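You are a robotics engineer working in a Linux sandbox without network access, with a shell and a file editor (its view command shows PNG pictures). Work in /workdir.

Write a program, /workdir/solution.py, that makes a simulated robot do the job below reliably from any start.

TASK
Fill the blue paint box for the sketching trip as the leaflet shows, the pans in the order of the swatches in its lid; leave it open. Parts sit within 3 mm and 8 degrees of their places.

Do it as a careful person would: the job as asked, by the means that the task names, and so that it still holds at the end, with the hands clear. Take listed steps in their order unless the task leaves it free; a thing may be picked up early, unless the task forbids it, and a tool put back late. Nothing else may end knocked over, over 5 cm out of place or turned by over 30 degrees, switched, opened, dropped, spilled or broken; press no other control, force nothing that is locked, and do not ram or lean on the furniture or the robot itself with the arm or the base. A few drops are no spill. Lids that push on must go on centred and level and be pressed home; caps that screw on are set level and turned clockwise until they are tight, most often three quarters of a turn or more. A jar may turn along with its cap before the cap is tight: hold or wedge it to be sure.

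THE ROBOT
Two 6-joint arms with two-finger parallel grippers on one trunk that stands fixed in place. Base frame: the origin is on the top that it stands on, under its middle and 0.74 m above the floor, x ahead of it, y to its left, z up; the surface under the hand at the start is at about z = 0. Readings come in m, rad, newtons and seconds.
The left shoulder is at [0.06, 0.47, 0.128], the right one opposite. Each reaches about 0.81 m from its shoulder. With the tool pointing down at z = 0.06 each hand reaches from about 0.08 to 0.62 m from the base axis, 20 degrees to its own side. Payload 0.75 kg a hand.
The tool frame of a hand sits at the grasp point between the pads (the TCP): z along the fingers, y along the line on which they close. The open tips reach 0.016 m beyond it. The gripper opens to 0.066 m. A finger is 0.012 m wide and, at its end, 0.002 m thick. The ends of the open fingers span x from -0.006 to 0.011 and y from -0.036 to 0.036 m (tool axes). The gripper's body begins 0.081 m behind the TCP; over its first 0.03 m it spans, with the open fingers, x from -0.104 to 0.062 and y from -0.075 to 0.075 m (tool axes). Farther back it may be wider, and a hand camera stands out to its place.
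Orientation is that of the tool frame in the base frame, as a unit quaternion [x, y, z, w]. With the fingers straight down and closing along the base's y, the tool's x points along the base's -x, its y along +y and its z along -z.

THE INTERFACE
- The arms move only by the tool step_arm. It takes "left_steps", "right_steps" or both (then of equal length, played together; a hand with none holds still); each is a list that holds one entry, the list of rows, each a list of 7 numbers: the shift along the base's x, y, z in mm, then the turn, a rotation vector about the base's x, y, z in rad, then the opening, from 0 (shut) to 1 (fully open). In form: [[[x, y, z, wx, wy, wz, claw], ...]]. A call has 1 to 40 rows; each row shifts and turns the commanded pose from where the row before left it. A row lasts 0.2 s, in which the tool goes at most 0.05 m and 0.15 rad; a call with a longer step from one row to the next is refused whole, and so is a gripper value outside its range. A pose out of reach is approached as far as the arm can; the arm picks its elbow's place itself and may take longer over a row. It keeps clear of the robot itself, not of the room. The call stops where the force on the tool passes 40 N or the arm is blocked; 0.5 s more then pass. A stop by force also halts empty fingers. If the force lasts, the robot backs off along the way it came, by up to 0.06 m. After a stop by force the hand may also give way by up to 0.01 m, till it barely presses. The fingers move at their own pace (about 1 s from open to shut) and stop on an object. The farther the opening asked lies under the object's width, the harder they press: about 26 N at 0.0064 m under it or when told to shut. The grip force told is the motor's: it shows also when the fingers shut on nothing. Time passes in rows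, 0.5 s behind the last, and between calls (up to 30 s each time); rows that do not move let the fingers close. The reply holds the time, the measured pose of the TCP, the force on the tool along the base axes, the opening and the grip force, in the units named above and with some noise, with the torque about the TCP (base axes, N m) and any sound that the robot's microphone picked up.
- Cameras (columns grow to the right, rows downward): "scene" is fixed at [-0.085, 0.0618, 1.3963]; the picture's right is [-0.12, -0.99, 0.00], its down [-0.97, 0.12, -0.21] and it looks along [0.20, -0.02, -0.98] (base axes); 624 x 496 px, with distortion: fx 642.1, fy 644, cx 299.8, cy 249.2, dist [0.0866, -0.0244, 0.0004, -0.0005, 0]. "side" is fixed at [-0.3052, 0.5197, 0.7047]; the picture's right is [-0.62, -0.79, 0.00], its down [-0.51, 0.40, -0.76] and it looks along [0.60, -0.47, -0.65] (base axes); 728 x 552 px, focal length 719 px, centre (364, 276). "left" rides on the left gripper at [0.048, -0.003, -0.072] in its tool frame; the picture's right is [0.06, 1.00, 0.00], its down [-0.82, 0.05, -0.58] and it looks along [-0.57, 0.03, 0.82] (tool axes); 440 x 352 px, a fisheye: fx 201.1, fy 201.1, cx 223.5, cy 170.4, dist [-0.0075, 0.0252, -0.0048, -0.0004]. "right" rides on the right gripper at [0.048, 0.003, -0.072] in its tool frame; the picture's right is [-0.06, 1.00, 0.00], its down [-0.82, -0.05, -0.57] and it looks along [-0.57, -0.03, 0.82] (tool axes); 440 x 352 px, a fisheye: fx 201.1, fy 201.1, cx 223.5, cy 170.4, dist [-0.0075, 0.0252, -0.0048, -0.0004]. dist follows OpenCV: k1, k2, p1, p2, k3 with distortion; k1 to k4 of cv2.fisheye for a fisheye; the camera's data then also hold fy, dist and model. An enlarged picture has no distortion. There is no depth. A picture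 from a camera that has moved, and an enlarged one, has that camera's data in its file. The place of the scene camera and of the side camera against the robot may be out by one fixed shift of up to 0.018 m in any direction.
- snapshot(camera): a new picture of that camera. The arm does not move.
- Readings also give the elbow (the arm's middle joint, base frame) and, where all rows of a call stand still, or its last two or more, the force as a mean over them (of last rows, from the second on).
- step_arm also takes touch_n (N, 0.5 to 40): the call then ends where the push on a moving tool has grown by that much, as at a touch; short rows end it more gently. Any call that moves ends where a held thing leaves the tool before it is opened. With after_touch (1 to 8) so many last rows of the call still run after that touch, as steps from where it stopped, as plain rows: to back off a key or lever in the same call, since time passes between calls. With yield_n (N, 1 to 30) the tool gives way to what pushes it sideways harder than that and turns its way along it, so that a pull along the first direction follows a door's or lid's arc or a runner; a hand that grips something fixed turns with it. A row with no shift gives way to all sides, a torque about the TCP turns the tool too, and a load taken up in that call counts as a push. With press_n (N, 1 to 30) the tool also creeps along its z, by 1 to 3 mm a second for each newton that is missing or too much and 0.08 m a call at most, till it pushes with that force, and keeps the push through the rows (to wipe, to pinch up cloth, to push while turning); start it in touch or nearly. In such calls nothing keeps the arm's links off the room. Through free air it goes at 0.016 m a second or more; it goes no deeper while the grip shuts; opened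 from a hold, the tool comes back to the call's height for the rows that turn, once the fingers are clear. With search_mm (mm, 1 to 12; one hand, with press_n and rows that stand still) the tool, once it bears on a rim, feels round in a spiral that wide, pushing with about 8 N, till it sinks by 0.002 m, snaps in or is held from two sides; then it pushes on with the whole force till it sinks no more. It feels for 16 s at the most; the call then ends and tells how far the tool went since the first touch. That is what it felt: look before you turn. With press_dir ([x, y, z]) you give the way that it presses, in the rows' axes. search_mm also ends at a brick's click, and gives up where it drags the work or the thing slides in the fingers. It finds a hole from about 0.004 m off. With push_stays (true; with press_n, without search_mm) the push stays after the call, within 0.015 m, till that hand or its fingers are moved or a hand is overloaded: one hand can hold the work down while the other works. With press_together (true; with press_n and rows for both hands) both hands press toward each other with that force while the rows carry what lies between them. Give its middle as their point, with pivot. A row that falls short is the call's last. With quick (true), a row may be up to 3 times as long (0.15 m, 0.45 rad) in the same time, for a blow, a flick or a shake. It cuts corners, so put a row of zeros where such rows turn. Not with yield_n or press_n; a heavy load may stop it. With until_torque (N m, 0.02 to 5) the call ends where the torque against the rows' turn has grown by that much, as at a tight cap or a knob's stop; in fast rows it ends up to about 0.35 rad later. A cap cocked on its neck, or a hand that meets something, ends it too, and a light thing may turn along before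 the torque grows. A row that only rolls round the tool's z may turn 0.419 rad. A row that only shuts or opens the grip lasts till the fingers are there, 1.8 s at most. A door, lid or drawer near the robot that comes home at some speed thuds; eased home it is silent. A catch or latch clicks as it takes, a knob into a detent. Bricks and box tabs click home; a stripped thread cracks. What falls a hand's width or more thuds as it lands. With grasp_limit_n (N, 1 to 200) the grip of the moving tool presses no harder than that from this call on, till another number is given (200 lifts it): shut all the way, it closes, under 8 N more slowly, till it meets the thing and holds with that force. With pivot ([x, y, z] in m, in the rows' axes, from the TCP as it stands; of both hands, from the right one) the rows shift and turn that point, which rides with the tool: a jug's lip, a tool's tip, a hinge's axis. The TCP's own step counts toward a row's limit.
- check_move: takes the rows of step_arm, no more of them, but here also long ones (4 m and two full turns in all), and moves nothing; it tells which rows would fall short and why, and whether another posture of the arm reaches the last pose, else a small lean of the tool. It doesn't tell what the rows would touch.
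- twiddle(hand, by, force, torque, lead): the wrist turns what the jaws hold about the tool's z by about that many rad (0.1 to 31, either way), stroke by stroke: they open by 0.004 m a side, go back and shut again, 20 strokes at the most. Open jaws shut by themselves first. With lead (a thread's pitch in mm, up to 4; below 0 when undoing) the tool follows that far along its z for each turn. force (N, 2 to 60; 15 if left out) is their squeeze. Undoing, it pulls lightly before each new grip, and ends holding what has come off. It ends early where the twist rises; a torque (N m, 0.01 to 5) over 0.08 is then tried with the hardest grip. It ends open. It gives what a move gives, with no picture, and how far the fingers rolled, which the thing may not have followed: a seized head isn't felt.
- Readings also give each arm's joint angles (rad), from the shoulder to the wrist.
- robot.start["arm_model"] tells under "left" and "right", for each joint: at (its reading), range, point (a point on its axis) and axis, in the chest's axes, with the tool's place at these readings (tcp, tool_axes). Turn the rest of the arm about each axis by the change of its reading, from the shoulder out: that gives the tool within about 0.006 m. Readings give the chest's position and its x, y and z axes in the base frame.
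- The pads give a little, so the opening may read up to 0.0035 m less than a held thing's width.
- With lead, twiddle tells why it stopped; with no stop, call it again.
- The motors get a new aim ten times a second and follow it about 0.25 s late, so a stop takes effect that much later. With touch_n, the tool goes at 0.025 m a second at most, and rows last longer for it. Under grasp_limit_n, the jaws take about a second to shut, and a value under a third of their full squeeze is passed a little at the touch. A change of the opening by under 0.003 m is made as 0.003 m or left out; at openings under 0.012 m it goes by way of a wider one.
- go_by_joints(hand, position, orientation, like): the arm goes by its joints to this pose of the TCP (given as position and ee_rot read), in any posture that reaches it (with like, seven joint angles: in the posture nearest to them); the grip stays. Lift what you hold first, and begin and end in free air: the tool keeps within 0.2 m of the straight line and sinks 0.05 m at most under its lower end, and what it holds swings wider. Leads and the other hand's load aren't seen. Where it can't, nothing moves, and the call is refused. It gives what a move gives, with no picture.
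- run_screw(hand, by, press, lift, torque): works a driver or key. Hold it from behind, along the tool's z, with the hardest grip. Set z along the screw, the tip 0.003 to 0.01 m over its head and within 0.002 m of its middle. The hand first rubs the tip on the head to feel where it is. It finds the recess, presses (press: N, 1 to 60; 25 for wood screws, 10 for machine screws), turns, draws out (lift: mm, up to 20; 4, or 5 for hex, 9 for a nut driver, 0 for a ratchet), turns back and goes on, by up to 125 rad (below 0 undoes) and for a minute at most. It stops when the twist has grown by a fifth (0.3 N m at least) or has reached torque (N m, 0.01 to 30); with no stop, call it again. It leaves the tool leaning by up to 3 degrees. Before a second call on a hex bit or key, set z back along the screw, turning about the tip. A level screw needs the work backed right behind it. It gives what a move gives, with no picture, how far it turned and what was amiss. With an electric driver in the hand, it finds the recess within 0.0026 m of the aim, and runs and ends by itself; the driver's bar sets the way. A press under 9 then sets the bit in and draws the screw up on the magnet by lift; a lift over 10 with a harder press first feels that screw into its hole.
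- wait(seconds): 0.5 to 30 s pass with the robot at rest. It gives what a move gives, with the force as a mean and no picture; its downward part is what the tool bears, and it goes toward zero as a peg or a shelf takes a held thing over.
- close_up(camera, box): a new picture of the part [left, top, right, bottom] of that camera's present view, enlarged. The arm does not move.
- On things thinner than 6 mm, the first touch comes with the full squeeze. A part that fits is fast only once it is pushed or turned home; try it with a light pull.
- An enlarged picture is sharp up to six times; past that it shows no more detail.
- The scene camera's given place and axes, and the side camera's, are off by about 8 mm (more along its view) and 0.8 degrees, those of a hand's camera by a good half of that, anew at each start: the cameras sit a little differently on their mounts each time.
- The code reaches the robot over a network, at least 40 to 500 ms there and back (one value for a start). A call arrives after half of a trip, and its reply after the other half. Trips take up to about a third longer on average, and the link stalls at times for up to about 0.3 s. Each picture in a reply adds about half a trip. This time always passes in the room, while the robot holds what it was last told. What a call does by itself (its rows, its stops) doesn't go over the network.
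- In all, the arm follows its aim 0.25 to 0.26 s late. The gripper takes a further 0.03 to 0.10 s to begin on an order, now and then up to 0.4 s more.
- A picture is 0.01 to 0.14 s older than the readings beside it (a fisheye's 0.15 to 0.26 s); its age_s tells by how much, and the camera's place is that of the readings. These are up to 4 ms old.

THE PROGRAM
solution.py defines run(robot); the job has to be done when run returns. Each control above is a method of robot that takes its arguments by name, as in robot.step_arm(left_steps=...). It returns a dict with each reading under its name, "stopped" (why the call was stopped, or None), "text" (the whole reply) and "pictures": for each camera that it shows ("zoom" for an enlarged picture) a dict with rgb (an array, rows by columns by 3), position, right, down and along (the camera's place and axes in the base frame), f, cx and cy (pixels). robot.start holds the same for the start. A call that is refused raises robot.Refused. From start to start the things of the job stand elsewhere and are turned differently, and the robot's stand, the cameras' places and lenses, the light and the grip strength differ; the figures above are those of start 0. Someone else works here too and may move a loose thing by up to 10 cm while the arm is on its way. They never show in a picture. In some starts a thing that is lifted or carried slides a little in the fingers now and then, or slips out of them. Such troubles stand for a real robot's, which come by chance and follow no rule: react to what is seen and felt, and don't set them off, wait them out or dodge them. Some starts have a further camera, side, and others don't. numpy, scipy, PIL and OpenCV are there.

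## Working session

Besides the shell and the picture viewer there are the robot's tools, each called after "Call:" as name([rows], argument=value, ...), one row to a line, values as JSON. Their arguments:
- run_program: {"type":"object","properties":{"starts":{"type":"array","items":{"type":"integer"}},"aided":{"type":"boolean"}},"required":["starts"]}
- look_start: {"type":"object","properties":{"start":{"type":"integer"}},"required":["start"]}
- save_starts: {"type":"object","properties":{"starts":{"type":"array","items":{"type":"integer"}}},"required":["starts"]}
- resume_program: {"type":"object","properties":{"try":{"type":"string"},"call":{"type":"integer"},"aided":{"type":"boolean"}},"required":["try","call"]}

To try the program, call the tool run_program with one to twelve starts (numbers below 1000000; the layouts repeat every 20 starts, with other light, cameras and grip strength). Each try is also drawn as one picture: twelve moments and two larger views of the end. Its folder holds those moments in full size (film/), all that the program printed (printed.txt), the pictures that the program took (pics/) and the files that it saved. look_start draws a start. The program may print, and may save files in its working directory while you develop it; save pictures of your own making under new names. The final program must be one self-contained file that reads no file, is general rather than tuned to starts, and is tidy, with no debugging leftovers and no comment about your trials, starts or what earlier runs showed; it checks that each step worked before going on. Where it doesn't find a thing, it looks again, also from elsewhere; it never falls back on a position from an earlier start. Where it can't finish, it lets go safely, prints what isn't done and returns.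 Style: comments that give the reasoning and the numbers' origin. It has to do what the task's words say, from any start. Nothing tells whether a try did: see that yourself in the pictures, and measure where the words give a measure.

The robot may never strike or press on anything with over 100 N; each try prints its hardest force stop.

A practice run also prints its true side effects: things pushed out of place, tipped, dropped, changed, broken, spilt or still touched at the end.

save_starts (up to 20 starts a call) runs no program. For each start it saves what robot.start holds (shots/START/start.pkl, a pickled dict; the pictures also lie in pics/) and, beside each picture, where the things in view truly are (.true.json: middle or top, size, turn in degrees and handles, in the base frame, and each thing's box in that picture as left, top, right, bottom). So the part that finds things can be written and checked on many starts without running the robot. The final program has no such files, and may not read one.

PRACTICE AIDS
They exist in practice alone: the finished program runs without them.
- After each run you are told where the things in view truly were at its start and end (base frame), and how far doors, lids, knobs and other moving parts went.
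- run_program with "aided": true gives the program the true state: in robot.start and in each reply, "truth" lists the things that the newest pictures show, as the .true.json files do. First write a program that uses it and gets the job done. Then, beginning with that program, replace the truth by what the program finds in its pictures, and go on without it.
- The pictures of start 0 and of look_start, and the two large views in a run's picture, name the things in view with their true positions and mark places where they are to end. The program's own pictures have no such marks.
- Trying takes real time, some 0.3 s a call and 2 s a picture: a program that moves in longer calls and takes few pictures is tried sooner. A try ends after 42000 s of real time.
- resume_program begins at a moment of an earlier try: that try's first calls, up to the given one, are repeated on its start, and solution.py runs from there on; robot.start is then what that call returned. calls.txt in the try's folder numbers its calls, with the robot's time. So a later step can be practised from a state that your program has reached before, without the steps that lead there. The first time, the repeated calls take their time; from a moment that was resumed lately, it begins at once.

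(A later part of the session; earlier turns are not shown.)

```bash
cd /workdir; cat src/80_job.py
```

```text
# ---------------------------------------------------------------------------
# The job.
# ---------------------------------------------------------------------------

# Yaw (degrees, for the left arm), lean (degrees) and distance (mm) of the calibration views.
# They differ enough to tell the joints' errors apart; the first ones keep well above the table.
CALIBRATION_VIEWS = ((0, 10, 270), (-50, -20, 300), (-140, -15, 260), (-90, -15, 190), (-90, 10, 230),
                     (-30, -15, 190), (45, 25, 200), (90, 25, 170), (100, 10, 230))
LEANS = np.array([0, 10, -10, 20, -20, 28, -28]) * DEG       # leaning lengthens the reach
TRAVEL_HEIGHT = 55.0       # of the fingertips: a carried part clears the cups, and wouldn't fall far
LOOK_HEIGHT = 30.0         # of the fingertips over where they will grip
HOVER_HEIGHT = 16.0        # of a part over the insert: clear of the parts that are in
ATTEMPTS = 12              # for each part


def raised(T, height):
    """The tool pose T with the fingertips at least this high."""
    return moved(T, UP * max(0.0, height - (T @ TIP)[2, 3]))


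class Job:
    def __init__(self, robot):
        self.room = Room(robot)
        self.arms = [Arm(robot, side) for side in ("left", "right")]
        self.troubles = Trouble, robot.Refused
        self.grips_tried = []       # as tool poses, so that a grip that fails isn't the first choice again
        self.searches_left = 4      # with the hand cameras, which take minutes

    # ----- getting about

    def ease(self, arm, T, things=(), opening=0.0):
        """1 for a tool pose with room to spare, falling below 0 where joints, hand or fingers have none."""
        hand = apply(T, HAND_POINTS)
        points = np.vstack([apply(T, fingertip_points(opening)), hand - UP * 6])
        return min(1.0, arm.reach_margin(T) / 0.35, arm.reach_margin(moved(T, UP * 45)) / 0.25,
                   (self.room.clearance(hand) - 8) / 25, (arm.base_clearance(T) - 5) / 15,
                   *((thing.distance(points).min() + 1) / 4 for thing in things))

    def route_ease(self, arm, route):
        """The same for the worst point of a route."""
        points = HAND_POINTS
        if arm.held:
            points = np.vstack([points, apply(inv(arm.hold), arm.held.corners())])
        joints = [arm.kin.readings_for(T) for T in route]
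        poses = [arm.kin.true_tool(q) for q0, q1 in zip(joints, joints[1:]) for q in arm.between(q0, q1, 20)]
        return min(min(self.room.clearance(apply(T, points)) / 25, arm.base_clearance(T) / 20,
                       (arm.reach_margin(T) + 0.1) / 0.1, 1.0) for T in poses)

    def travel(self, arm, T):
        """Up, across and down to T; by way of the open table if the straight way is tight."""
        here = arm.tool()
        up, over = raised(here, TRAVEL_HEIGHT), raised(T, TRAVEL_HEIGHT)
        routes = [[]]
        for via in ((260, 280), (260, 130), (180, 220), (340, 220)):
            tip = (via[0], -arm.kin.sign * via[1], max(up[2, 3], over[2, 3]) - TIP[2, 3])
            before, after = (moved(S, tip - (S @ TIP)[:3, 3]) for S in (up, over))
            routes += [[before], [after], [before, after]]
        good = min(self.route_ease(arm, [S, S]) for S in (up, over)) - 0.1
        route = next((r for r in routes if self.route_ease(arm, [up, *r, over]) > good), None)
        if route is None:
            route = max(routes, key=lambda r: self.route_ease(arm, [up, *r, over]))
        if route: note("   via", len(route), round(good, 2), round(self.route_ease(arm, [up, *route, over]), 2))  #DBG
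        legs = [(up, SLOW)] * bool(up[2, 3] > here[2, 3]) + [(S, GENTLE if arm.held else FAST) for S in (*route, over)]
        arm.move(*legs, *[(T, SLOW)] * bool(over[2, 3] > T[2, 3]))

    def park(self, arm):
        """To the arm's own side, out of the other's way and the scene camera's view; low, if it carries."""
        if arm.held:
            here = raised(arm.tool(), TRAVEL_HEIGHT)
            target = moved(here, np.r_[np.array((250, -330 * arm.kin.sign)) - here[:2, 3], 0])
        else:
            target = tool_pose((240, -500 * arm.kin.sign, 260))
        if norm(arm.miss(target)) < 40:
            return
        if self.room.box is None:
            arm.move((raised(arm.tool(), 200), FAST), (target, FAST))
        else:
            self.travel(arm, target)

    def take_turn(self, arm):
        for other in self.arms:
            if other is not arm:
                self.park(other)

    def find_box(self):
        for arm in self.arms:
            self.park(arm)
        self.room.find_box()

    # ----- calibration

    def calibration_poses(self, arm):
        """Tool poses from which the camera, looking past the fingertips, has the insert in the middle."""
        camera = arm.kin.mount()[:3, 3]
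        for yaw, lean, distance in CALIBRATION_VIEWS:
            aim = camera + distance * unit(TIP[:3, 3] - camera)
            for toward_arm in (0, 30, 60):
                T = tool_pose((0, 0, 0), -arm.kin.sign * yaw * DEG, lean * DEG)
                T = moved(T, self.room.box[:3, 3] + (0, -arm.kin.sign * toward_arm, 0) - apply(T, aim))
                if arm.reach_margin(T) > 0.05 and self.room.clearance(apply(T, HAND_POINTS)) > 35:
                    yield T
                    break

    def calibrate(self, arm):
        """Learn the arm's errors from views of the box, which must have stayed where it was meanwhile."""
        for _ in range(4):
            box, edges, sightings = self.room.box, self.room.box_edges(), []
            arm.kin.errors[:] = 0
            fingers_seen = False
            for T in self.calibration_poses(arm):
                arm.move((T, FAST))
                fingers_seen = fingers_seen or arm.find_fingertips()
                spread = [30, 30, 30, 0.1, 0.1, 0.1]
                rough = rough_box(arm.look(), edges, box, spread, (40, 40, 20, 10, 5))
                view = arm.look(apply(rough.pose, INSERT_CORNERS))
                fit = fit_edges(view, paleness(view), edges, rough.pose, box, spread, (4, 2, 1.5))
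                note("cal", arm.side, fingers_seen, round(rough.share, 2), round(fit.share, 2), fit.count)  #DBG
                if fit.share > 0.6 and fit.count > 250:
                    sighting, errors = (view.joints, box @ inv(fit.pose) @ view.camera), arm.kin.errors
                    if arm.kin.calibrate(sightings + [sighting]).max() < 2.5:
                        sightings.append(sighting)
                    else:
                        arm.kin.errors = errors
            self.find_box()
            shift = twist_of(inv(box) @ self.room.box)
            note("calibrated", arm.side, len(sightings), shift, arm.kin.errors * np.r_[[1e3] * 9, [1] * 6, [1e3] * 3])  #DBG
            if fingers_seen and len(sightings) >= 4 and norm(shift[:3]) < 0.7 and abs(shift[5]) < 0.3 * DEG:
                self.room.origin = arm.kin.errors[9:12].copy()
                return
        raise Trouble(f"the {arm.side} arm could not be calibrated on the box")

    # ----- which thing is which

    def survey(self):
        self.find_box()
        self.room.survey()
        for f in self.room.finds: note("   find", f.shape.name, round(f.score, 2), f.pose[:2, 3], round(yaw_of(f.pose) / DEG), f.colour.round())  #DBG

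    def match(self, part):
        """The find that is this part, or None. Pans and swatches are paired so that all fit best."""
        finds = [find for find in self.room.finds if part.shape is (PAN if find.shape in TIPPED else find.shape)]
        if part.shape is not PAN or not finds:
            return max(finds, key=lambda find: find.score, default=None)

        def doubt(find, pan):
            if find.shape is PAN:
                return paint_mismatch(find.colour, pan.swatch) + 0.3 * max(0, 0.55 - find.score)
            return 0.2 - 0.1 * find.score if pan in self.room.strays() else 1.0

        # Leaving a swatch without a pan costs as much as a clearly different colour.
        pans = self.room.waiting(PAN)
        cost = np.array([[doubt(find, pan) for find in finds] + [0.17] * len(pans) for pan in pans])
        column = linear_sum_assignment(cost**2)[1][pans.index(part)]
        return finds[column] if column < len(finds) else None

    def all_found(self, part):
        """Whether the part and the later ones of its kind have finds. If not, one may be taken for another."""
        parts = self.room.waiting(part.shape)
        return all(map(self.match, parts[parts.index(part):]))

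    def search(self, part):
        """Look for a part with the hand cameras, first where the mast blocks the view from above."""
        self.searches_left -= 1
        for x, y in sorted(((x, y) for x in (110, 280, 450) for y in (-360, -180, 0, 180, 360)),
                           key=lambda place: np.hypot(*place)):
            if self.all_found(part):
                return
            views = [(arm, tool_pose((x + 70 * np.cos(yaw), y + 70 * np.sin(yaw), 130), yaw + np.pi, 15 * DEG))
                     for arm in self.arms for yaw in np.arange(8) * 45 * DEG]
            arm, T = max(views, key=lambda view: self.ease(*view) - 0.1 * (view[0].kin.sign * y > 0))
            if self.ease(arm, T) > 0:
                self.take_turn(arm)
                arm.asked_opening = FULL_OPENING
                self.travel(arm, T)
                view = arm.look(block_corners((x - 120, x + 120), (y - 120, y + 120), (0,)))
                keep("search", view=view)  #DBG
                self.room.gather(view, (x, y), 160)

    # ----- planning

    def way_in(self, arm, part, hold):
        """The easiest way to put in a part held like this: the ease, its turn in the pocket, its low corner."""
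        shape, box = part.shape, self.room.box
        place = (box @ part.seat)[:3, 3]
        things = [thing for thing in self.room.placed_things() if thing.distance(place) < 60]
        outward = unit((place - arm.kin.shoulder)[:2]) @ box[:2, :2]
        opening, ways = shape.width(hold) + 2 * FINGER_GAP, []
        for turn in shape.alike():
            grip = flat(0, 0, 0, turn) @ hold
            level = self.ease(arm, box @ part.seat @ grip, things, opening)
            for corner in shape.low_corners():
                # A long part leads with the end away from the fingers, which then can't lever it out.
                if corner[0] * hold[0, 3] > 25:
                    continue
                # Drawing the wrist toward the shoulder turns that joint round, and the part rises as it does.
                # The wrist follows a long part's slide, and moves off a short part's low corner to level it.
                along = outward @ unit(np.array(corner)) * (-1 if shape.long else 1)
                drawback = 0.6 * max(0, along + 0.1) + 0.2 * part.failures.count((arm, corner))
                tilted = box @ part.entering(corner, -shape.depth, 0) @ grip
                ease = min(level, self.ease(arm, tilted, things, opening)) if level > -0.2 else level
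                ways.append((ease * np.exp(-drawback) if ease > 0 else ease, turn, corner))
        return max(ways, key=lambda way: way[0])

    def grasps(self, find, arms, least_score):
        """All ways to take a thing from among the finds of this score, as (ease, arm, hold), the easiest first."""
        shape, grasps = find.shape, []
        things = [other for other in self.room.things(least_score) if -2 < other.distance(find.pose[:3, 3]) < 100]
        for arm in arms:
            for lean in LEANS:
                for x, y, yaw, drawback in shape.grips():
                    T = find.pose @ tool_pose((x, y, shape.tip_height + 5 * abs(np.sin(lean))), yaw, lean)
                    if self.room.on_insert(find):
                        T, low = raised(T, BOX_TOP + 1), T
                        drawback += 0.2 * (T - low)[2, 3]
                    hold = inv(find.pose) @ T
                    ease = self.ease(arm, T, things, shape.width(hold) + 2 * FINGER_GAP)
                    drawback += 0.4 * sum(other is arm and abs(S - T)[:3, 3].max() < 15 and abs(S - T)[:3, :3].max() < 0.25
                                          for other, S in self.grips_tried)
                    if ease > 0:
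                        grasps.append((ease - drawback - 0.8 * abs(lean - shape.best_lean), arm, hold))
        return sorted(grasps, key=lambda grasp: -grasp[0])

    def plan(self, part, find, arms=None, only_look=False):
        """The arm and the hold for taking a part, and whether they can bring it all the way."""
        arms = arms or self.arms
        grasps = self.grasps(find, arms, 0.5) or self.grasps(find, arms, np.inf if only_look else 0.8)
        if not grasps:
            raise Trouble("it lies where no hand can take it")
        if find.shape in TIPPED:
            return *grasps[0][1:], False
        best, best_ease = None, -np.inf
        for ease, arm, hold in grasps:
            if ease + 1 <= best_ease:
                break
            onward = self.way_in(arm, part, hold)[0]
            ease += onward if onward > 0 else -0.5       # it would have to be set down and taken anew
            if ease > best_ease:
                best, best_ease = (arm, hold, onward > 0), ease
        note("   plan", best[0].side, round(best_ease, 2), "" if best[2] else "inf", twist_of(best[1] @ TIP @ inv(DOWN)))  #DBG
        return best

    # ----- taking

    def inspect(self, arm, find, hold):
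        """Measure a find from close above. False if it isn't there."""
        shape = find.shape
        self.take_turn(arm)
        arm.asked_opening = min(shape.width(hold) + 24, FULL_OPENING)
        self.travel(arm, moved(find.pose @ hold, UP * LOOK_HEIGHT))
        if self.room.on_box(find):
            # In the lid, in a pocket, on the insert or on other parts, and perhaps askew.
            heights, tilt, least_share = BOX_TOP + np.array([-13, -shape.depth, 0, 7]), 0.15, 0.55
        else:
            heights, tilt, least_share = {shape.rest_height, 0.0}, 0.01, shape.least_share
        guesses = [upright(find.pose, z) for z in heights]
        view = arm.look(np.vstack([apply(guess, shape.corners(7)) for guess in guesses]))
        spread = [4, 4, 1 if shape.long else 3, tilt, tilt, 0.1]
        fits = {lie: best_fit(lie.measure(view, guess, spread) for guess in guesses)
                for lie in ((PAN, *TIPPED) if shape in TIPPED else (shape,))}
        shape = max(fits, key=lambda lie: fits[lie].share + 0.1 * (lie is PAN))
        fit = fits[shape]
        note("   inspect", round(fit.share, 2), fit.count, twist_of(inv(find.pose) @ fit.pose) * DG, *[round(f.share, 2) for f in fits.values()] * (len(fits) > 1))  #DBG
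        keep("inspect", name=shape.name, view=view, T=find.pose, F=fit.pose)  #DBG
        if fit.share < least_share:
            self.grips_tried.append((arm, find.pose @ hold))
            return False
        find.pose = fit.pose if tilt > 0.1 else upright(fit.pose, fit.pose[2, 3])
        find.shape, find.score = shape, max(find.score, 1.0)
        # The scene camera also saw the swatches, so its colour stands unless this one is clearly another.
        colour = colour_at(view, apply(fit.pose, PATCH + UP * shape.size[2]))
        if colour.any() and norm(tint(colour) - tint(find.colour)) > 0.17:
            find.colour = colour
        note("   colours", norm(tint(colour) - tint(find.colour)))  #DBG
        return True

    def take(self, arm, find, hold):
        shape, T = find.shape, find.pose @ hold
        self.grips_tried.append((arm, T))
        arm.asked_opening = shape.width(hold) + 2 * FINGER_GAP
        above = shape.size[2] - shape.tip_height + 5
        arm.descend(T, (above + 6, above, above / 2, 1))
        for _ in range(4):
            miss = arm.miss(T)
            note("   take miss", miss)  #DBG
            if abs(miss[2]) < 1.1 and norm(miss[:2]) < 2.5:
                break
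            arm.descend(T, (0,))
            if min(miss[2], arm.miss(T)[2]) > 4:
                raise Trouble("the fingers don't get down to it")
        arm.grip(shape, find.pose)
        note("   grip", arm.opening())  #DBG
        if not arm.holds():
            self.room.mistakes.append(find)
            raise Trouble("the fingers missed it")
        self.room.finds = [other for other in self.room.finds if norm(other.pose[:2, 3] - find.pose[:2, 3]) > 12]

    def measure_hold(self, arm, sunk=-np.inf):
        """See how the part really sits in the fingers, since it may slide there."""
        arm.settle()
        if not arm.holds():
            raise Trouble("it slipped out")
        shape, guess = arm.held, arm.held_pose()
        view = arm.look(apply(guess, shape.corners(5)))
        view.hidden[:] = 0
        fit = shape.measure(view, guess, [1 if shape.long else 3, 3, 3, 0.06, 0.06, 0.04], arm.held_size(), sunk)
        note("   hold", round(fit.share, 2), fit.count, twist_of(inv(guess) @ fit.pose) * DG, arm.opening())  #DBG
        keep("hold", name=shape.name, view=view, T=guess, F=fit.pose, size=arm.held_size())  #DBG
        if fit.share < 0.45:
            raise Trouble("it isn't seen in the fingers")
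        arm.hold = inv(fit.pose) @ view.tool

    # ----- putting in

    def sight_box(self, arm, part):
        """The box's pose as this hand sees it near a pocket, free of the arm's errors. None if it has gone."""
        box = self.room.box
        tip = apply(inv(box) @ arm.tool(), TIP[:3, 3])
        if part.shape.long:
            # The nearly shut fingers hide all edges that run across the groove, except near the box's end.
            ahead = np.sign((inv(box) @ arm.tool())[0, 0]) * 72 - tip[0]
            vantage = raised(moved(arm.tool(), ahead * box[:3, 0]), BOX_TOP + 28)
            if self.ease(arm, vantage) > -0.2:
                arm.move((raised(arm.tool(), BOX_TOP + 28), SLOW), (vantage, SLOW))
                tip[0] += ahead
        view = arm.look(apply(box @ pose((*tip[:2], 0)), block_corners((-65, 0, 65), (-80, 0, 80), (0,))))
        near = Find(arm.held, arm.held_pose()) if arm.held else Find(part.shape, box @ part.seat)
        for thing in self.room.placed_things() + [near]:
            corners = apply(thing.pose, thing.shape.corners(1.5))
            view.hide(np.c_[corners[:, :2], np.maximum(corners[:, 2], BOX_TOP)])
        # Calibrated, the arm knows the box's height and tilt better than the few edges in sight do.
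        pale, edges, spread = paleness(view), self.room.box_edges(), [3, 3, 0.3, 0.002, 0.002, 0.02]
        fit = best_fit(fit_edges(view, pale, edges, box, box, spread, reaches)
                       for reaches in ((3, 2), (8, 5, 3, 2), (20, 12, 6, 3, 2)))
        note("   box", round(fit.share, 2), fit.count, twist_of(inv(box @ part.mouth) @ fit.pose @ part.mouth) * DG)  #DBG
        keep("box", name=part.name, view=view, T=box, F=fit.pose, E=edges)  #DBG
        if fit.share < 0.6 or fit.count < 30:
            return None
        self.room.box = upright(fit.pose, BOX_TOP)
        return fit.pose

    def insert(self, arm, part, box, turn, corner):
        """Put the held part into its pocket; False if it doesn't go in.

        The pockets leave half a millimetre a side and the arm lands within two. So the part comes
        down tilted and off centre, dips its low corner in and slides that into the pocket's corner.
        """
        shape = part.shape

        def tool_at(height, shift, tilt=1.0):
            return box @ part.entering(corner, height, shift, tilt) @ flat(0, 0, 0, turn) @ arm.hold

        def foot():
            return apply(inv(box @ part.mouth) @ arm.held_pose(), shape.foot())

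        def lowest():
            return foot()[:, 2].min()

        def trace(tag): note("     ", tag, foot().mean(0)[:2] * np.where(corner, corner, 1), foot()[:, 2].min().round(1), foot()[:, 2].max().round(1), "yaw", round(wrap(yaw_of(inv(box) @ arm.held_pose()) - turn) / DEG, 2), "tip", round((inv(box) @ arm.tool() @ TIP)[2, 3], 1))  #DBG
        start = -shape.offset
        if norm(arm.miss(tool_at(HOVER_HEIGHT, start))) > 20:
            self.travel(arm, tool_at(HOVER_HEIGHT, start))
        arm.descend(tool_at(0, start), (10, 6, 3))
        trace("above")  #DBG
        for height in (2.5, 2, 2):
            if abs(foot().mean(0)[:2] - start * np.array(corner)).max() < 1.3:
                break
            arm.descend(tool_at(0, start), (height,))
            trace("again")  #DBG
        height = -shape.dip
        for _ in range(3):
            arm.move((tool_at(height, start), CREEP))
            trace("dip")  #DBG
            if lowest() < 0.6 * height:
                break
        if lowest() > -0.5:
            return False
        # Sliding on past the wall would push the box and lift the part, so only an axis that lags goes farther.
        shift, height = np.full(2, SLIDE + 0.5), height - shape.sink
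        arm.move((tool_at(height + 0.75 * shape.sink, SLIDE), 2), (tool_at(height, shift), 2), touching=True)
        trace("slide")  #DBG
        for _ in range(3):
            lagging = foot().mean(0)[:2] * corner < -0.2
            if not lagging.any() or (shape.sink and lowest() < -shape.fall - 1.7):
                break
            shift += 2.5 * lagging
            height -= max(0, lowest() + shape.dip)
            arm.move((tool_at(height, shift), 2), touching=True)
            trace("slide")  #DBG
        if shape.sink:
            height = min(height, max(lowest() - 2.5, -shape.depth - 1))
        arm.move((tool_at(height, shift - 2, shape.last_tilt), 2), touching=True)
        trace("level")  #DBG
        if shape.long:
            return lowest() < -2
        if 1.5 - shape.depth < lowest() < -0.3:
            arm.move((tool_at(height - shape.depth - lowest(), shift - 3, 0), 2), touching=True)
            trace("home")  #DBG
        # Had it stayed on the rim, it would have been pushed up in the fingers, which the readings don't show.
        self.measure_hold(arm, sunk=shape.depth)
        trace("check")  #DBG
        return foot()[:, 2].mean() < -2 and foot()[:, 2].max() < -0.8

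    def put_in(self, arm, part):
        """Carry the held part to its pocket and leave it there. False if this hold won't do."""
        for _ in range(3):
            ease, turn, corner = self.way_in(arm, part, arm.hold)
            note("   way", round(ease, 2), round(turn / DEG), corner)  #DBG
            if ease < -0.1:
                break
            hover = self.room.box @ part.entering(corner, HOVER_HEIGHT, 0) @ flat(0, 0, 0, turn) @ arm.hold
            if norm(arm.miss(hover)) > 30:
                self.travel(arm, hover)
            self.measure_hold(arm)
            if (arm.hold @ TIP)[2, 3] < part.shape.tip_height - 2.3:
                break       # the fingers would land on the insert first
            box = self.sight_box(arm, part)
            if box is None:
                self.find_box()
                continue
            done = self.insert(arm, part, box, turn, corner)
            if done:
                arm.release()
            arm.lift(24)
            if done:
                return True
            part.failures.append((arm, corner))
        return False

    def sits(self, arm, part, T):
        """Whether a part that this hand's camera sees at T sits in its pocket.

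        It is measured to half a millimetre; on the rim, its middle is higher by 2.5 mm at least.
        """
        box = self.sight_box(arm, part)
        error = inv((self.room.box if box is None else box) @ part.seat) @ T
        note("   seated", 1.0, 0, twist_of(error) * DG, arm.reply["time"])  #DBG
        return norm(error[:2, 3]) < 2.2 and abs(error[2, 3]) < 2.5 and tilt_of(error) < 5 * DEG

    def seated(self, arm, part):
        """Look whether the part that the arm has just let go of sits in its pocket."""
        if part.shape.long:
            self.find_box()
            if not self.room.in_place([part]):
                raise Trouble("it doesn't lie in its groove")
            return True
        seat = self.room.box @ part.seat
        view = arm.look(apply(seat, part.shape.corners(7)))
        fit = part.shape.measure(view, seat, [3, 3, 3, 0.08, 0.08, 0.03], sunk=part.shape.depth)
        keep("seated", name=part.shape.name, view=view, T=seat, F=fit.pose)  #DBG
        if fit.share < 0.8: note("   share", fit.share)  #DBG
        if fit.share < 0.55:
            raise Trouble("it isn't seen in its pocket")
        if self.sits(arm, part, fit.pose):
            return True
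        self.room.finds.append(Find(part.shape, fit.pose, 2.0, part.colour))
        return False

    def set_down(self, arm, part):
        """Leave the held part on a bare place from which it can be taken to its pocket."""
        shape, hold = arm.held.laid_down(arm.hold)
        for point in self.room.bare_places(np.hypot(*shape.size[:2]) / 2 + 14)[:40]:
            for yaw in np.arange(8) * 45 * DEG:
                find = Find(shape, flat(*point, yaw), colour=part.colour)
                T = find.pose @ hold
                # A tipped pan may have to be rolled on from there.
                poses = [T] + [find.pose @ tool_pose(UP * 6, 0, shape.best_lean)] * (shape in TIPPED)
                if (all(self.ease(arm, S, self.room.things(0.5)) > 0.5 for S in poses)
                        and self.plan(part, Find(part.shape, find.pose))[2]):
                    self.travel(arm, moved(T, UP * 20))
                    arm.descend(T, (10, 4, -1))
                    arm.release()
                    self.room.finds.append(find)
                    return
        raise Trouble("there is no bare place to set it down")

    # ----- the whole

    def bring(self, part):
        """One attempt at a step of the leaflet."""
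        if not self.all_found(part):
            self.survey()
            if self.searches_left and not self.all_found(part):
                self.search(part)
        find = self.match(part)
        if find is None:
            self.room.mistakes.clear()       # one of them may be the part after all
            raise Trouble("it can't be found")
        # How high it lies on the box, and so what is in the fingers' way, only shows from close by.
        shape, on_box = find.shape, self.room.on_box(find)
        arm, hold, _ = self.plan(part, find, only_look=on_box)
        if not self.inspect(arm, find, hold):
            self.room.mistakes.append(find)
            raise Trouble("it isn't where it was seen")
        if self.match(part) is not find or find.shape is not shape:
            return
        if on_box:
            if shape is part.shape and not shape.long and self.sits(arm, part, find.pose):
                part.placed = True
                self.room.finds.remove(find)
                return
            hold = self.plan(part, find, [arm])[1]
            self.travel(arm, moved(find.pose @ hold, UP * LOOK_HEIGHT))
        if part.colour is None:
            part.colour = find.colour
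        self.take(arm, find, hold)
        if shape is part.shape and self.put_in(arm, part):
            part.placed = self.seated(arm, part)
        else:
            self.set_down(arm, part)

    def clear_hands(self, part):
        """Leave nothing between the fingers: set it down on the table, or if that fails, let go where it is."""
        for arm in self.arms:
            try:
                arm.settle()
                if arm.holds():
                    keep("trouble", view=arm.look(), T=arm.held_pose(), name=arm.held.name)  #DBG
                    self.set_down(arm, part)
            except self.troubles as trouble:
                print(f"{part.name}: {trouble}")
            if arm.held:
                note("   at", arm.held_pose()[:3, 3], arm.opening(), arm.reply["time"])  #DBG
                arm.release()

    def complete(self, part):
        """Attempt a step till the part sits, with a new look at the table after each trouble."""
        troubled = False
        for _ in range(ATTEMPTS):
            note(part.name)  #DBG
            try:
                if troubled or not self.room.finds:
                    self.survey()
                    keep("trouble scene", view=self.room.box_view)  #DBG
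                troubled = False
                self.bring(part)
            except self.troubles as trouble:
                print(f"{part.name}: {trouble}")
                note("TROUBLE", trouble)  #DBG
                troubled = True
                self.clear_hands(part)
            if part.placed:
                return

    def run(self):
        self.find_box()
        for arm in self.arms:
            self.calibrate(arm)
        self.room.read_swatches()
        for part in self.room.parts:
            self.complete(part)
        # A part may have been knocked out since; what looks doubtful from above gets a closer look.
        note("final")  #DBG
        self.find_box()
        placed = [part for part in self.room.parts if part.placed]
        good = self.room.in_place(placed)
        for part in placed:
            if part not in good:
                part.placed = False
                self.room.finds = [Find(part.shape, self.room.box @ part.seat, 2.0, part.colour)]
                self.complete(part)
        for arm in self.arms:
            self.park(arm)
        self.find_box(); self.room.in_place([])  #DBG


def run(robot):
    job = Job(robot)
    try:
        job.run()
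    except job.troubles as trouble:
        print(f"Stopping: {trouble}")
    missing = [part.name for part in job.room.waiting()]
    print("Not in place: " + ", ".join(missing) if missing else "The paint box is filled.")
```

```bash
cd /workdir; cat src/70_room.py; cat dev/exp_drop.py
```

```text
# ---------------------------------------------------------------------------
# The room: where the box is, what lies on the table, and what stands in the
# arms' way. The world's frame is that of the scene camera, levelled on the box.
# ---------------------------------------------------------------------------

LEAFLET_SIZE, LEAFLET_LEAN = (420.0, 297.0), 29 * DEG       # an A3 sheet on a stand behind the lid
LEAFLET_SLOPE = np.array([0, np.sin(LEAFLET_LEAN), np.cos(LEAFLET_LEAN)])
LEAFLET_CORNERS = [(x * LEAFLET_SIZE[0], 0, 0) + s * LEAFLET_SIZE[1] * LEAFLET_SLOPE
                   for x in (-0.5, 0.5) for s in (0, 1)]


def find_leaflet(view, box):
    """The middle of the leaflet's foot, with the box's axes: it is greyer than the table and the wall."""
    x, half = np.array([1.0, 0, 0]), LEAFLET_SIZE[0] / 2
    foot = [[s * x, x, LEAFLET_SLOPE] for s in np.linspace(5 - half, half - 5, 80)]
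    sides = [[side * half * x + s * LEAFLET_SLOPE, LEAFLET_SLOPE, -side * x]
             for side in (-1, 1) for s in np.linspace(5, 180, 30)]
    rgb = cv2.GaussianBlur(view.rgb, (0, 0), 0.7)
    rgb *= WOOD / wood_colour(view.from_above(np.arange(50, 500, 5.0), np.arange(-400, 400, 5.0), 0)[0])
    grey = np.clip((rgb[..., 2] + 10) / (rgb[..., 0] + 10), 0.55, 0.8) / 0.1
    view.hide(apply(box, block_corners(*BOX_OUTLINE, (-BOX_TOP, 2))), 2)
    nearest = box @ pose((0, BOX_OUTLINE[1][1], -BOX_TOP))
    best = best_fit(fit_edges(view, grey, np.array(foot + sides), nearest @ pose((dx, dy, 0)), nearest,
                              [80, 80, 0.1, 1e-3, 1e-3, 0.2], (20, 20, 10, 5, 2))
                    for dx in (-50, 0, 50) for dy in (20, 70))
    return best.pose if best.share > 0.5 else nearest


SLIDE = 3.0       # how far past the pocket's middle a part is first sent


class Part:
    """One step of the leaflet."""

    def __init__(self, name, shape, pocket):
        self.name, self.shape = name, shape
        self.swatch = self.colour = None        # its colour in the lid, and its own once it has been picked up
        self.mouth = pose((*pocket, 0.0))       # in the box's frame
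        self.seat = moved(self.mouth, -UP * shape.depth)
        self.placed = False
        self.failures = []                      # the arms and low corners with which it didn't go in

    def entering(self, corner, height, shift, tilt=1.0):
        """Its pose in the box's frame with one corner low, at this height and shifted toward that corner.

        A short part shifts by swinging about the wrist, whose joints stick far less than the big ones.
        """
        swing = 0.0 if self.shape.long else (SLIDE - shift) / (HAND + TIP[2, 3])
        slope = tilt * np.array(corner) * (self.shape.fall / np.array(self.shape.size[:2]) + swing)
        T = pose(turn=(-slope[1], slope[0], 0))
        lowest = apply(T, self.shape.foot())[:, 2].min()
        return self.mouth @ moved(T, (*(np.array(corner) * shift), height - lowest))


def leaflet_steps():
    parts = [Part(f"paint pan {i + 1}", PAN, pocket) for i, pocket in enumerate(PAN_POCKETS)]
    parts += [Part(f"water cup {i + 1}", CUP, pocket) for i, pocket in enumerate(CUP_POCKETS)]
    return parts + [Part(shape.name, shape, pocket) for shape, pocket in (
        (BLOCK, BLOCK_POCKET), (ERASER, ERASER_POCKET), (PEN, PEN_POCKET), (BRUSH, BRUSH_POCKET))]


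class Room:
    def __init__(self, robot):
        self.robot = robot
        self.camera = self.box = self.leaflet = None
        self.whole_view = self.box_view = None
        self.empty_box = None           # its pose and a view of it, from before anything was put in
        self.parts = leaflet_steps()
        self.origin = np.zeros(3)       # the robot's own
        self.finds = []                 # loose things that look like parts
        self.mistakes = []              # finds that a closer look didn't bear out

    def clearance(self, points):
        """How far the nearest of these points is from the leaflet, the wall, the mast and the arms' bases."""
        x, y, z = apply(inv(self.leaflet), points).T
        sheet = np.maximum(abs(x) - LEAFLET_SIZE[0] / 2, z * LEAFLET_SLOPE[1] - y * LEAFLET_SLOPE[2])
        wall = LEAFLET_SIZE[1] * LEAFLET_SLOPE[1] - y       # no nearer than the top of the leaning sheet
        x, y, z = (points - self.origin).T
        # The mast leans back from a foot; each arm stands on a turret on a low plate.
        mast = np.minimum(np.hypot(x + 0.25 * (z - 70), y) - 20, np.maximum(np.hypot(x, y) - 48, z - 110))
        out = np.hypot(x - 60, abs(y) - 470)
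        bases = np.minimum(np.maximum(out - 60, z - 170), np.maximum(out - 105, z - 20))
        return min(sheet.min(), wall.min(), mast.min(), bases.min())

    def case(self):
        return Find(Case(), self.box @ Case.place)

    def box_distance(self, points):
        """How far points are from the box and its lid as seen from above, below zero on them."""
        return self.case().distance(points * (1, 1, 0) - UP * 1e3)

    def on_box(self, find):
        return self.box_distance(find.pose[:3, 3]) < 0

    def on_insert(self, find):
        return (abs(apply(inv(self.box), find.pose[:3, 3])[:2]) < np.array(INSERT_SIZE) / 2 + 3).all()

    def waiting(self, shape=None):
        return [part for part in self.parts if not part.placed and shape in (None, part.shape)]

    def strays(self):
        """The parts that have been picked up and aren't in their places."""
        return [part for part in self.waiting() if part.colour is not None]

    def tipped_shapes(self):
        return TIPPED if any(part.shape is PAN for part in self.strays()) else ()

    def placed_things(self):
        return [Find(part.shape, self.box @ part.seat) for part in self.parts if part.placed]

    def things(self, least_score):
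        """What the fingers have to keep off: the box, the parts in it, and the finds of more than this score."""
        return [thing for thing in self.finds + self.placed_things() + [self.case()] if thing.score > least_score]

    def box_edges(self):
        """Where the insert's top borders on something darker: at its rim and at the empty pockets."""
        pockets = [shifted(part.shape.pocket_edges(), part.mouth[:3, 3]) for part in self.waiting()]
        return np.vstack([inward(INSERT_RIM), *pockets])

    def look(self, points=None):
        """The scene camera's whole picture, or the part round these world points, enlarged."""
        if points is None:
            return View(self.robot.snapshot(camera="scene")["pictures"]["scene"], self.camera)
        pixels = np.clip(self.whole_view.project(points), 0, self.whole_view.hidden.shape[::-1])
        if np.ptp(pixels, axis=0).min() < 12:
            return None
        box = np.r_[pixels.min(0), pixels.max(0)].tolist()
        return View(self.robot.close_up(camera="scene", box=box)["pictures"]["zoom"], self.camera)

    def find_box(self):
        """Find the box from above. The first time, it also shows how the scene camera is really tilted."""
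        first = self.camera is None
        # Full, it is hard to tell from the leaflet behind its lid; but it won't have been turned round.
        angles = np.arange(0, 360, 3) * DEG if first else yaw_of(self.box) + np.arange(-90, 90, 3) * DEG
        for _ in range(3):
            whole = self.whole_view = self.look()
            guess = search_box(whole, np.arange(-100, 700, 4.0), np.arange(-450, 450, 4.0), angles)
            view = self.look(apply(guess, block_corners((-130, 130), (-95, 245), (0,))))
            spread = [20, 20, 25, 0.015, 0.015, 0.05] if first else [20, 20, 0.1, 1e-3, 1e-3, 0.05]
            fit = rough_box(view, self.box_edges(), guess, spread, (24, 12, 6)) if view else Fit(guess)
            note("find_box", round(fit.share, 2), fit.count, twist_of(fit.pose))  #DBG
            if fit.share > 0.3:
                self.box, self.box_view = upright(fit.pose, BOX_TOP), view
                if first:
                    self.camera = whole.camera = view.camera = self.box @ inv(fit.pose) @ view.camera
                    self.leaflet = find_leaflet(whole, self.box)
                return
        raise Trouble("the paint box can't be seen")

    def read_swatches(self):
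        """The colours in the lid, row by row from the left, are those of the pans."""
        self.empty_box = self.box, self.box_view
        for part, centre in zip(self.parts, SWATCHES):
            part.swatch = colour_at(self.box_view, apply(self.box, centre + PATCH))

    def add(self, find):
        """Note a find. Of two in one place the clearer stays; each closer look that failed counts against it."""
        find.score -= 0.15 * sum(find.repeats(other, 6) for other in self.mistakes)
        twins = [other for other in self.finds if find.repeats(other, 18)]
        if all(find.score > other.score for other in twins) and find.score > find.shape.least_score:
            self.finds = [other for other in self.finds if other not in twins] + [find]

    def gather(self, view, centre, radius):
        """Add what this view shows on the table to the finds."""
        view.hide(apply(self.leaflet, LEAFLET_CORNERS))       # it shows pictures of all the parts
        for find in spot(view, [*filter(self.waiting, SHAPES), *self.tipped_shapes()], centre, radius):
            if not self.on_box(find) and self.clearance(find.pose[None, :3, 3]) > 0:
                self.add(find)

    def gather_strays(self):
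        """Add the parts that have come to lie on the box, where it looks other than it did when empty."""
        (empty_pose, empty_view), centre = self.empty_box, self.case().pose[:3, 3]
        for part in self.strays():
            shape = part.shape
            for find in spot(self.box_view, [shape.on_white(part.colour)], centre, 190, BOX_TOP):
                top = apply(find.pose, PATCH + UP * shape.size[2])
                before = colour_at(empty_view, apply(empty_pose @ inv(self.box), top))
                changed = abs(np.log((colour_at(self.box_view, top) + 20) / (before + 20))).max() > 0.2
                # What shows where a part was put is most likely that part.
                near = any(thing.distance(find.pose[:3, 3]) < 4 for thing in self.placed_things())
                find = Find(shape, find.pose, find.score + (0.2 if near else 0.5), find.colour)
                if changed and self.on_box(find) and not any(find.repeats(thing, 12) for thing in self.placed_things()):
                    self.add(find)
        for find in filter(self.on_box, spot(self.box_view, self.tipped_shapes(), centre, 190, BOX_TOP)):
            self.add(find)

    def survey(self):
        """Look for the missing parts all over the table and the box, in enlarged pictures from above."""
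        self.finds = []
        self.gather_strays()
        for x in (50, 290, 530):
            for y in (-420, -140, 140, 420):
                view = self.look(block_corners((x - 160, x + 160), (y - 180, y + 180), (0,)))
                if view:
                    self.gather(view, (x, y), 220)

    def in_place(self, parts):
        """Those of the parts that lie in their pockets as seen from above."""
        view = self.look(apply(self.box, INSERT_CORNERS))
        box = fit_edges(view, paleness(view), self.box_edges(), self.box, self.box,
                        [2, 2, 0.1, 1e-3, 1e-3, 0.02], (4, 2, 1.5)).pose
        keep("end", view=view, B=box)  #DBG
        return [part for part in parts if part.shape.lies_at(view, box @ part.seat)]

    def bare_places(self, radius):
        """Points of the table with nothing but wood within this radius, nearest to the box's front first."""
        xs, ys = np.arange(40, 560, 4.0), np.arange(-420, 420, 4.0)
        rgb, seen = self.whole_view.from_above(xs, ys, 0.0)
        wooden = seen & (norm(tint(rgb) - tint(wood_colour(rgb))) < 0.09)
        rows, columns = np.nonzero(4 * cv2.distanceTransform(wooden.astype(np.uint8), cv2.DIST_L2, 3)[::6, ::6] > radius)
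        points = np.c_[xs[6 * columns], ys[6 * rows], 0 * rows]
        free = self.box_distance(points) > radius
        for find in self.finds:
            free &= find.distance(points) > radius
        return sorted(points[free], key=lambda point: norm(point - apply(self.box, (0, -100, 0))))
# practice harness: the program itself lets go of each part once on its way, to test recovery
ATTEMPTS = 9
_rng = np.random.default_rng(); _S = dict(part=None, done=set(), n=0, at=None)
_send, _grip, _bring = Arm.send, Arm.grip, Job.bring
def bring(self, part):
    _S['part'] = part; return _bring(self, part)
def grip(self, shape, T):
    _S['at'] = None; _grip(self, shape, T); _S['n'] = 0
    if _S['part'] not in _S['done']: _S['at'] = 1 if _rng.random() < .65 else 2
def send(self, rows, **o):
    _S['n'] += 1
    if self.held and _S['n'] == _S['at']:
        _S['done'].add(_S['part']); _S['at'] = None
        k = int(_rng.integers(min(2, len(rows) - 1), len(rows))); w = (self.opening() + 9) / 66
        R = [[*map(float, r), 0.0 if i < k else w] for i, r in enumerate((list(rows) + [np.zeros(6)] * 2)[:k + 2])]
        for f in range(0, len(R), 40): self.reply = self.robot.step_arm(**{self.side + "_steps": [R[f:f + 40]]})
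        self.reply = self.robot.step_arm(**{self.side + "_steps": [[[0] * 7]]})
        self.settled = False
        note("DROP", k, len(rows), self.held_pose()[:3, 3])
        try: self.reply = self.robot.go_by_joints(hand=self.side, position=self.reply[self.side + '_position'], orientation=self.reply[self.side + '_ee_rot'])
        except self.robot.Refused as e: note("refused", e)
        self.way, self.goal = np.ones(6), self.joints()
        raise Trouble("dropped for practice")
    return _send(self, rows, **o)
Arm.send, Arm.grip, Job.bring = send, grip, bring
import builtins
def print(*a, **k):
    if k or a[0].startswith(('Not', 'The', 'Stop')): builtins.print(*a, **k)
```

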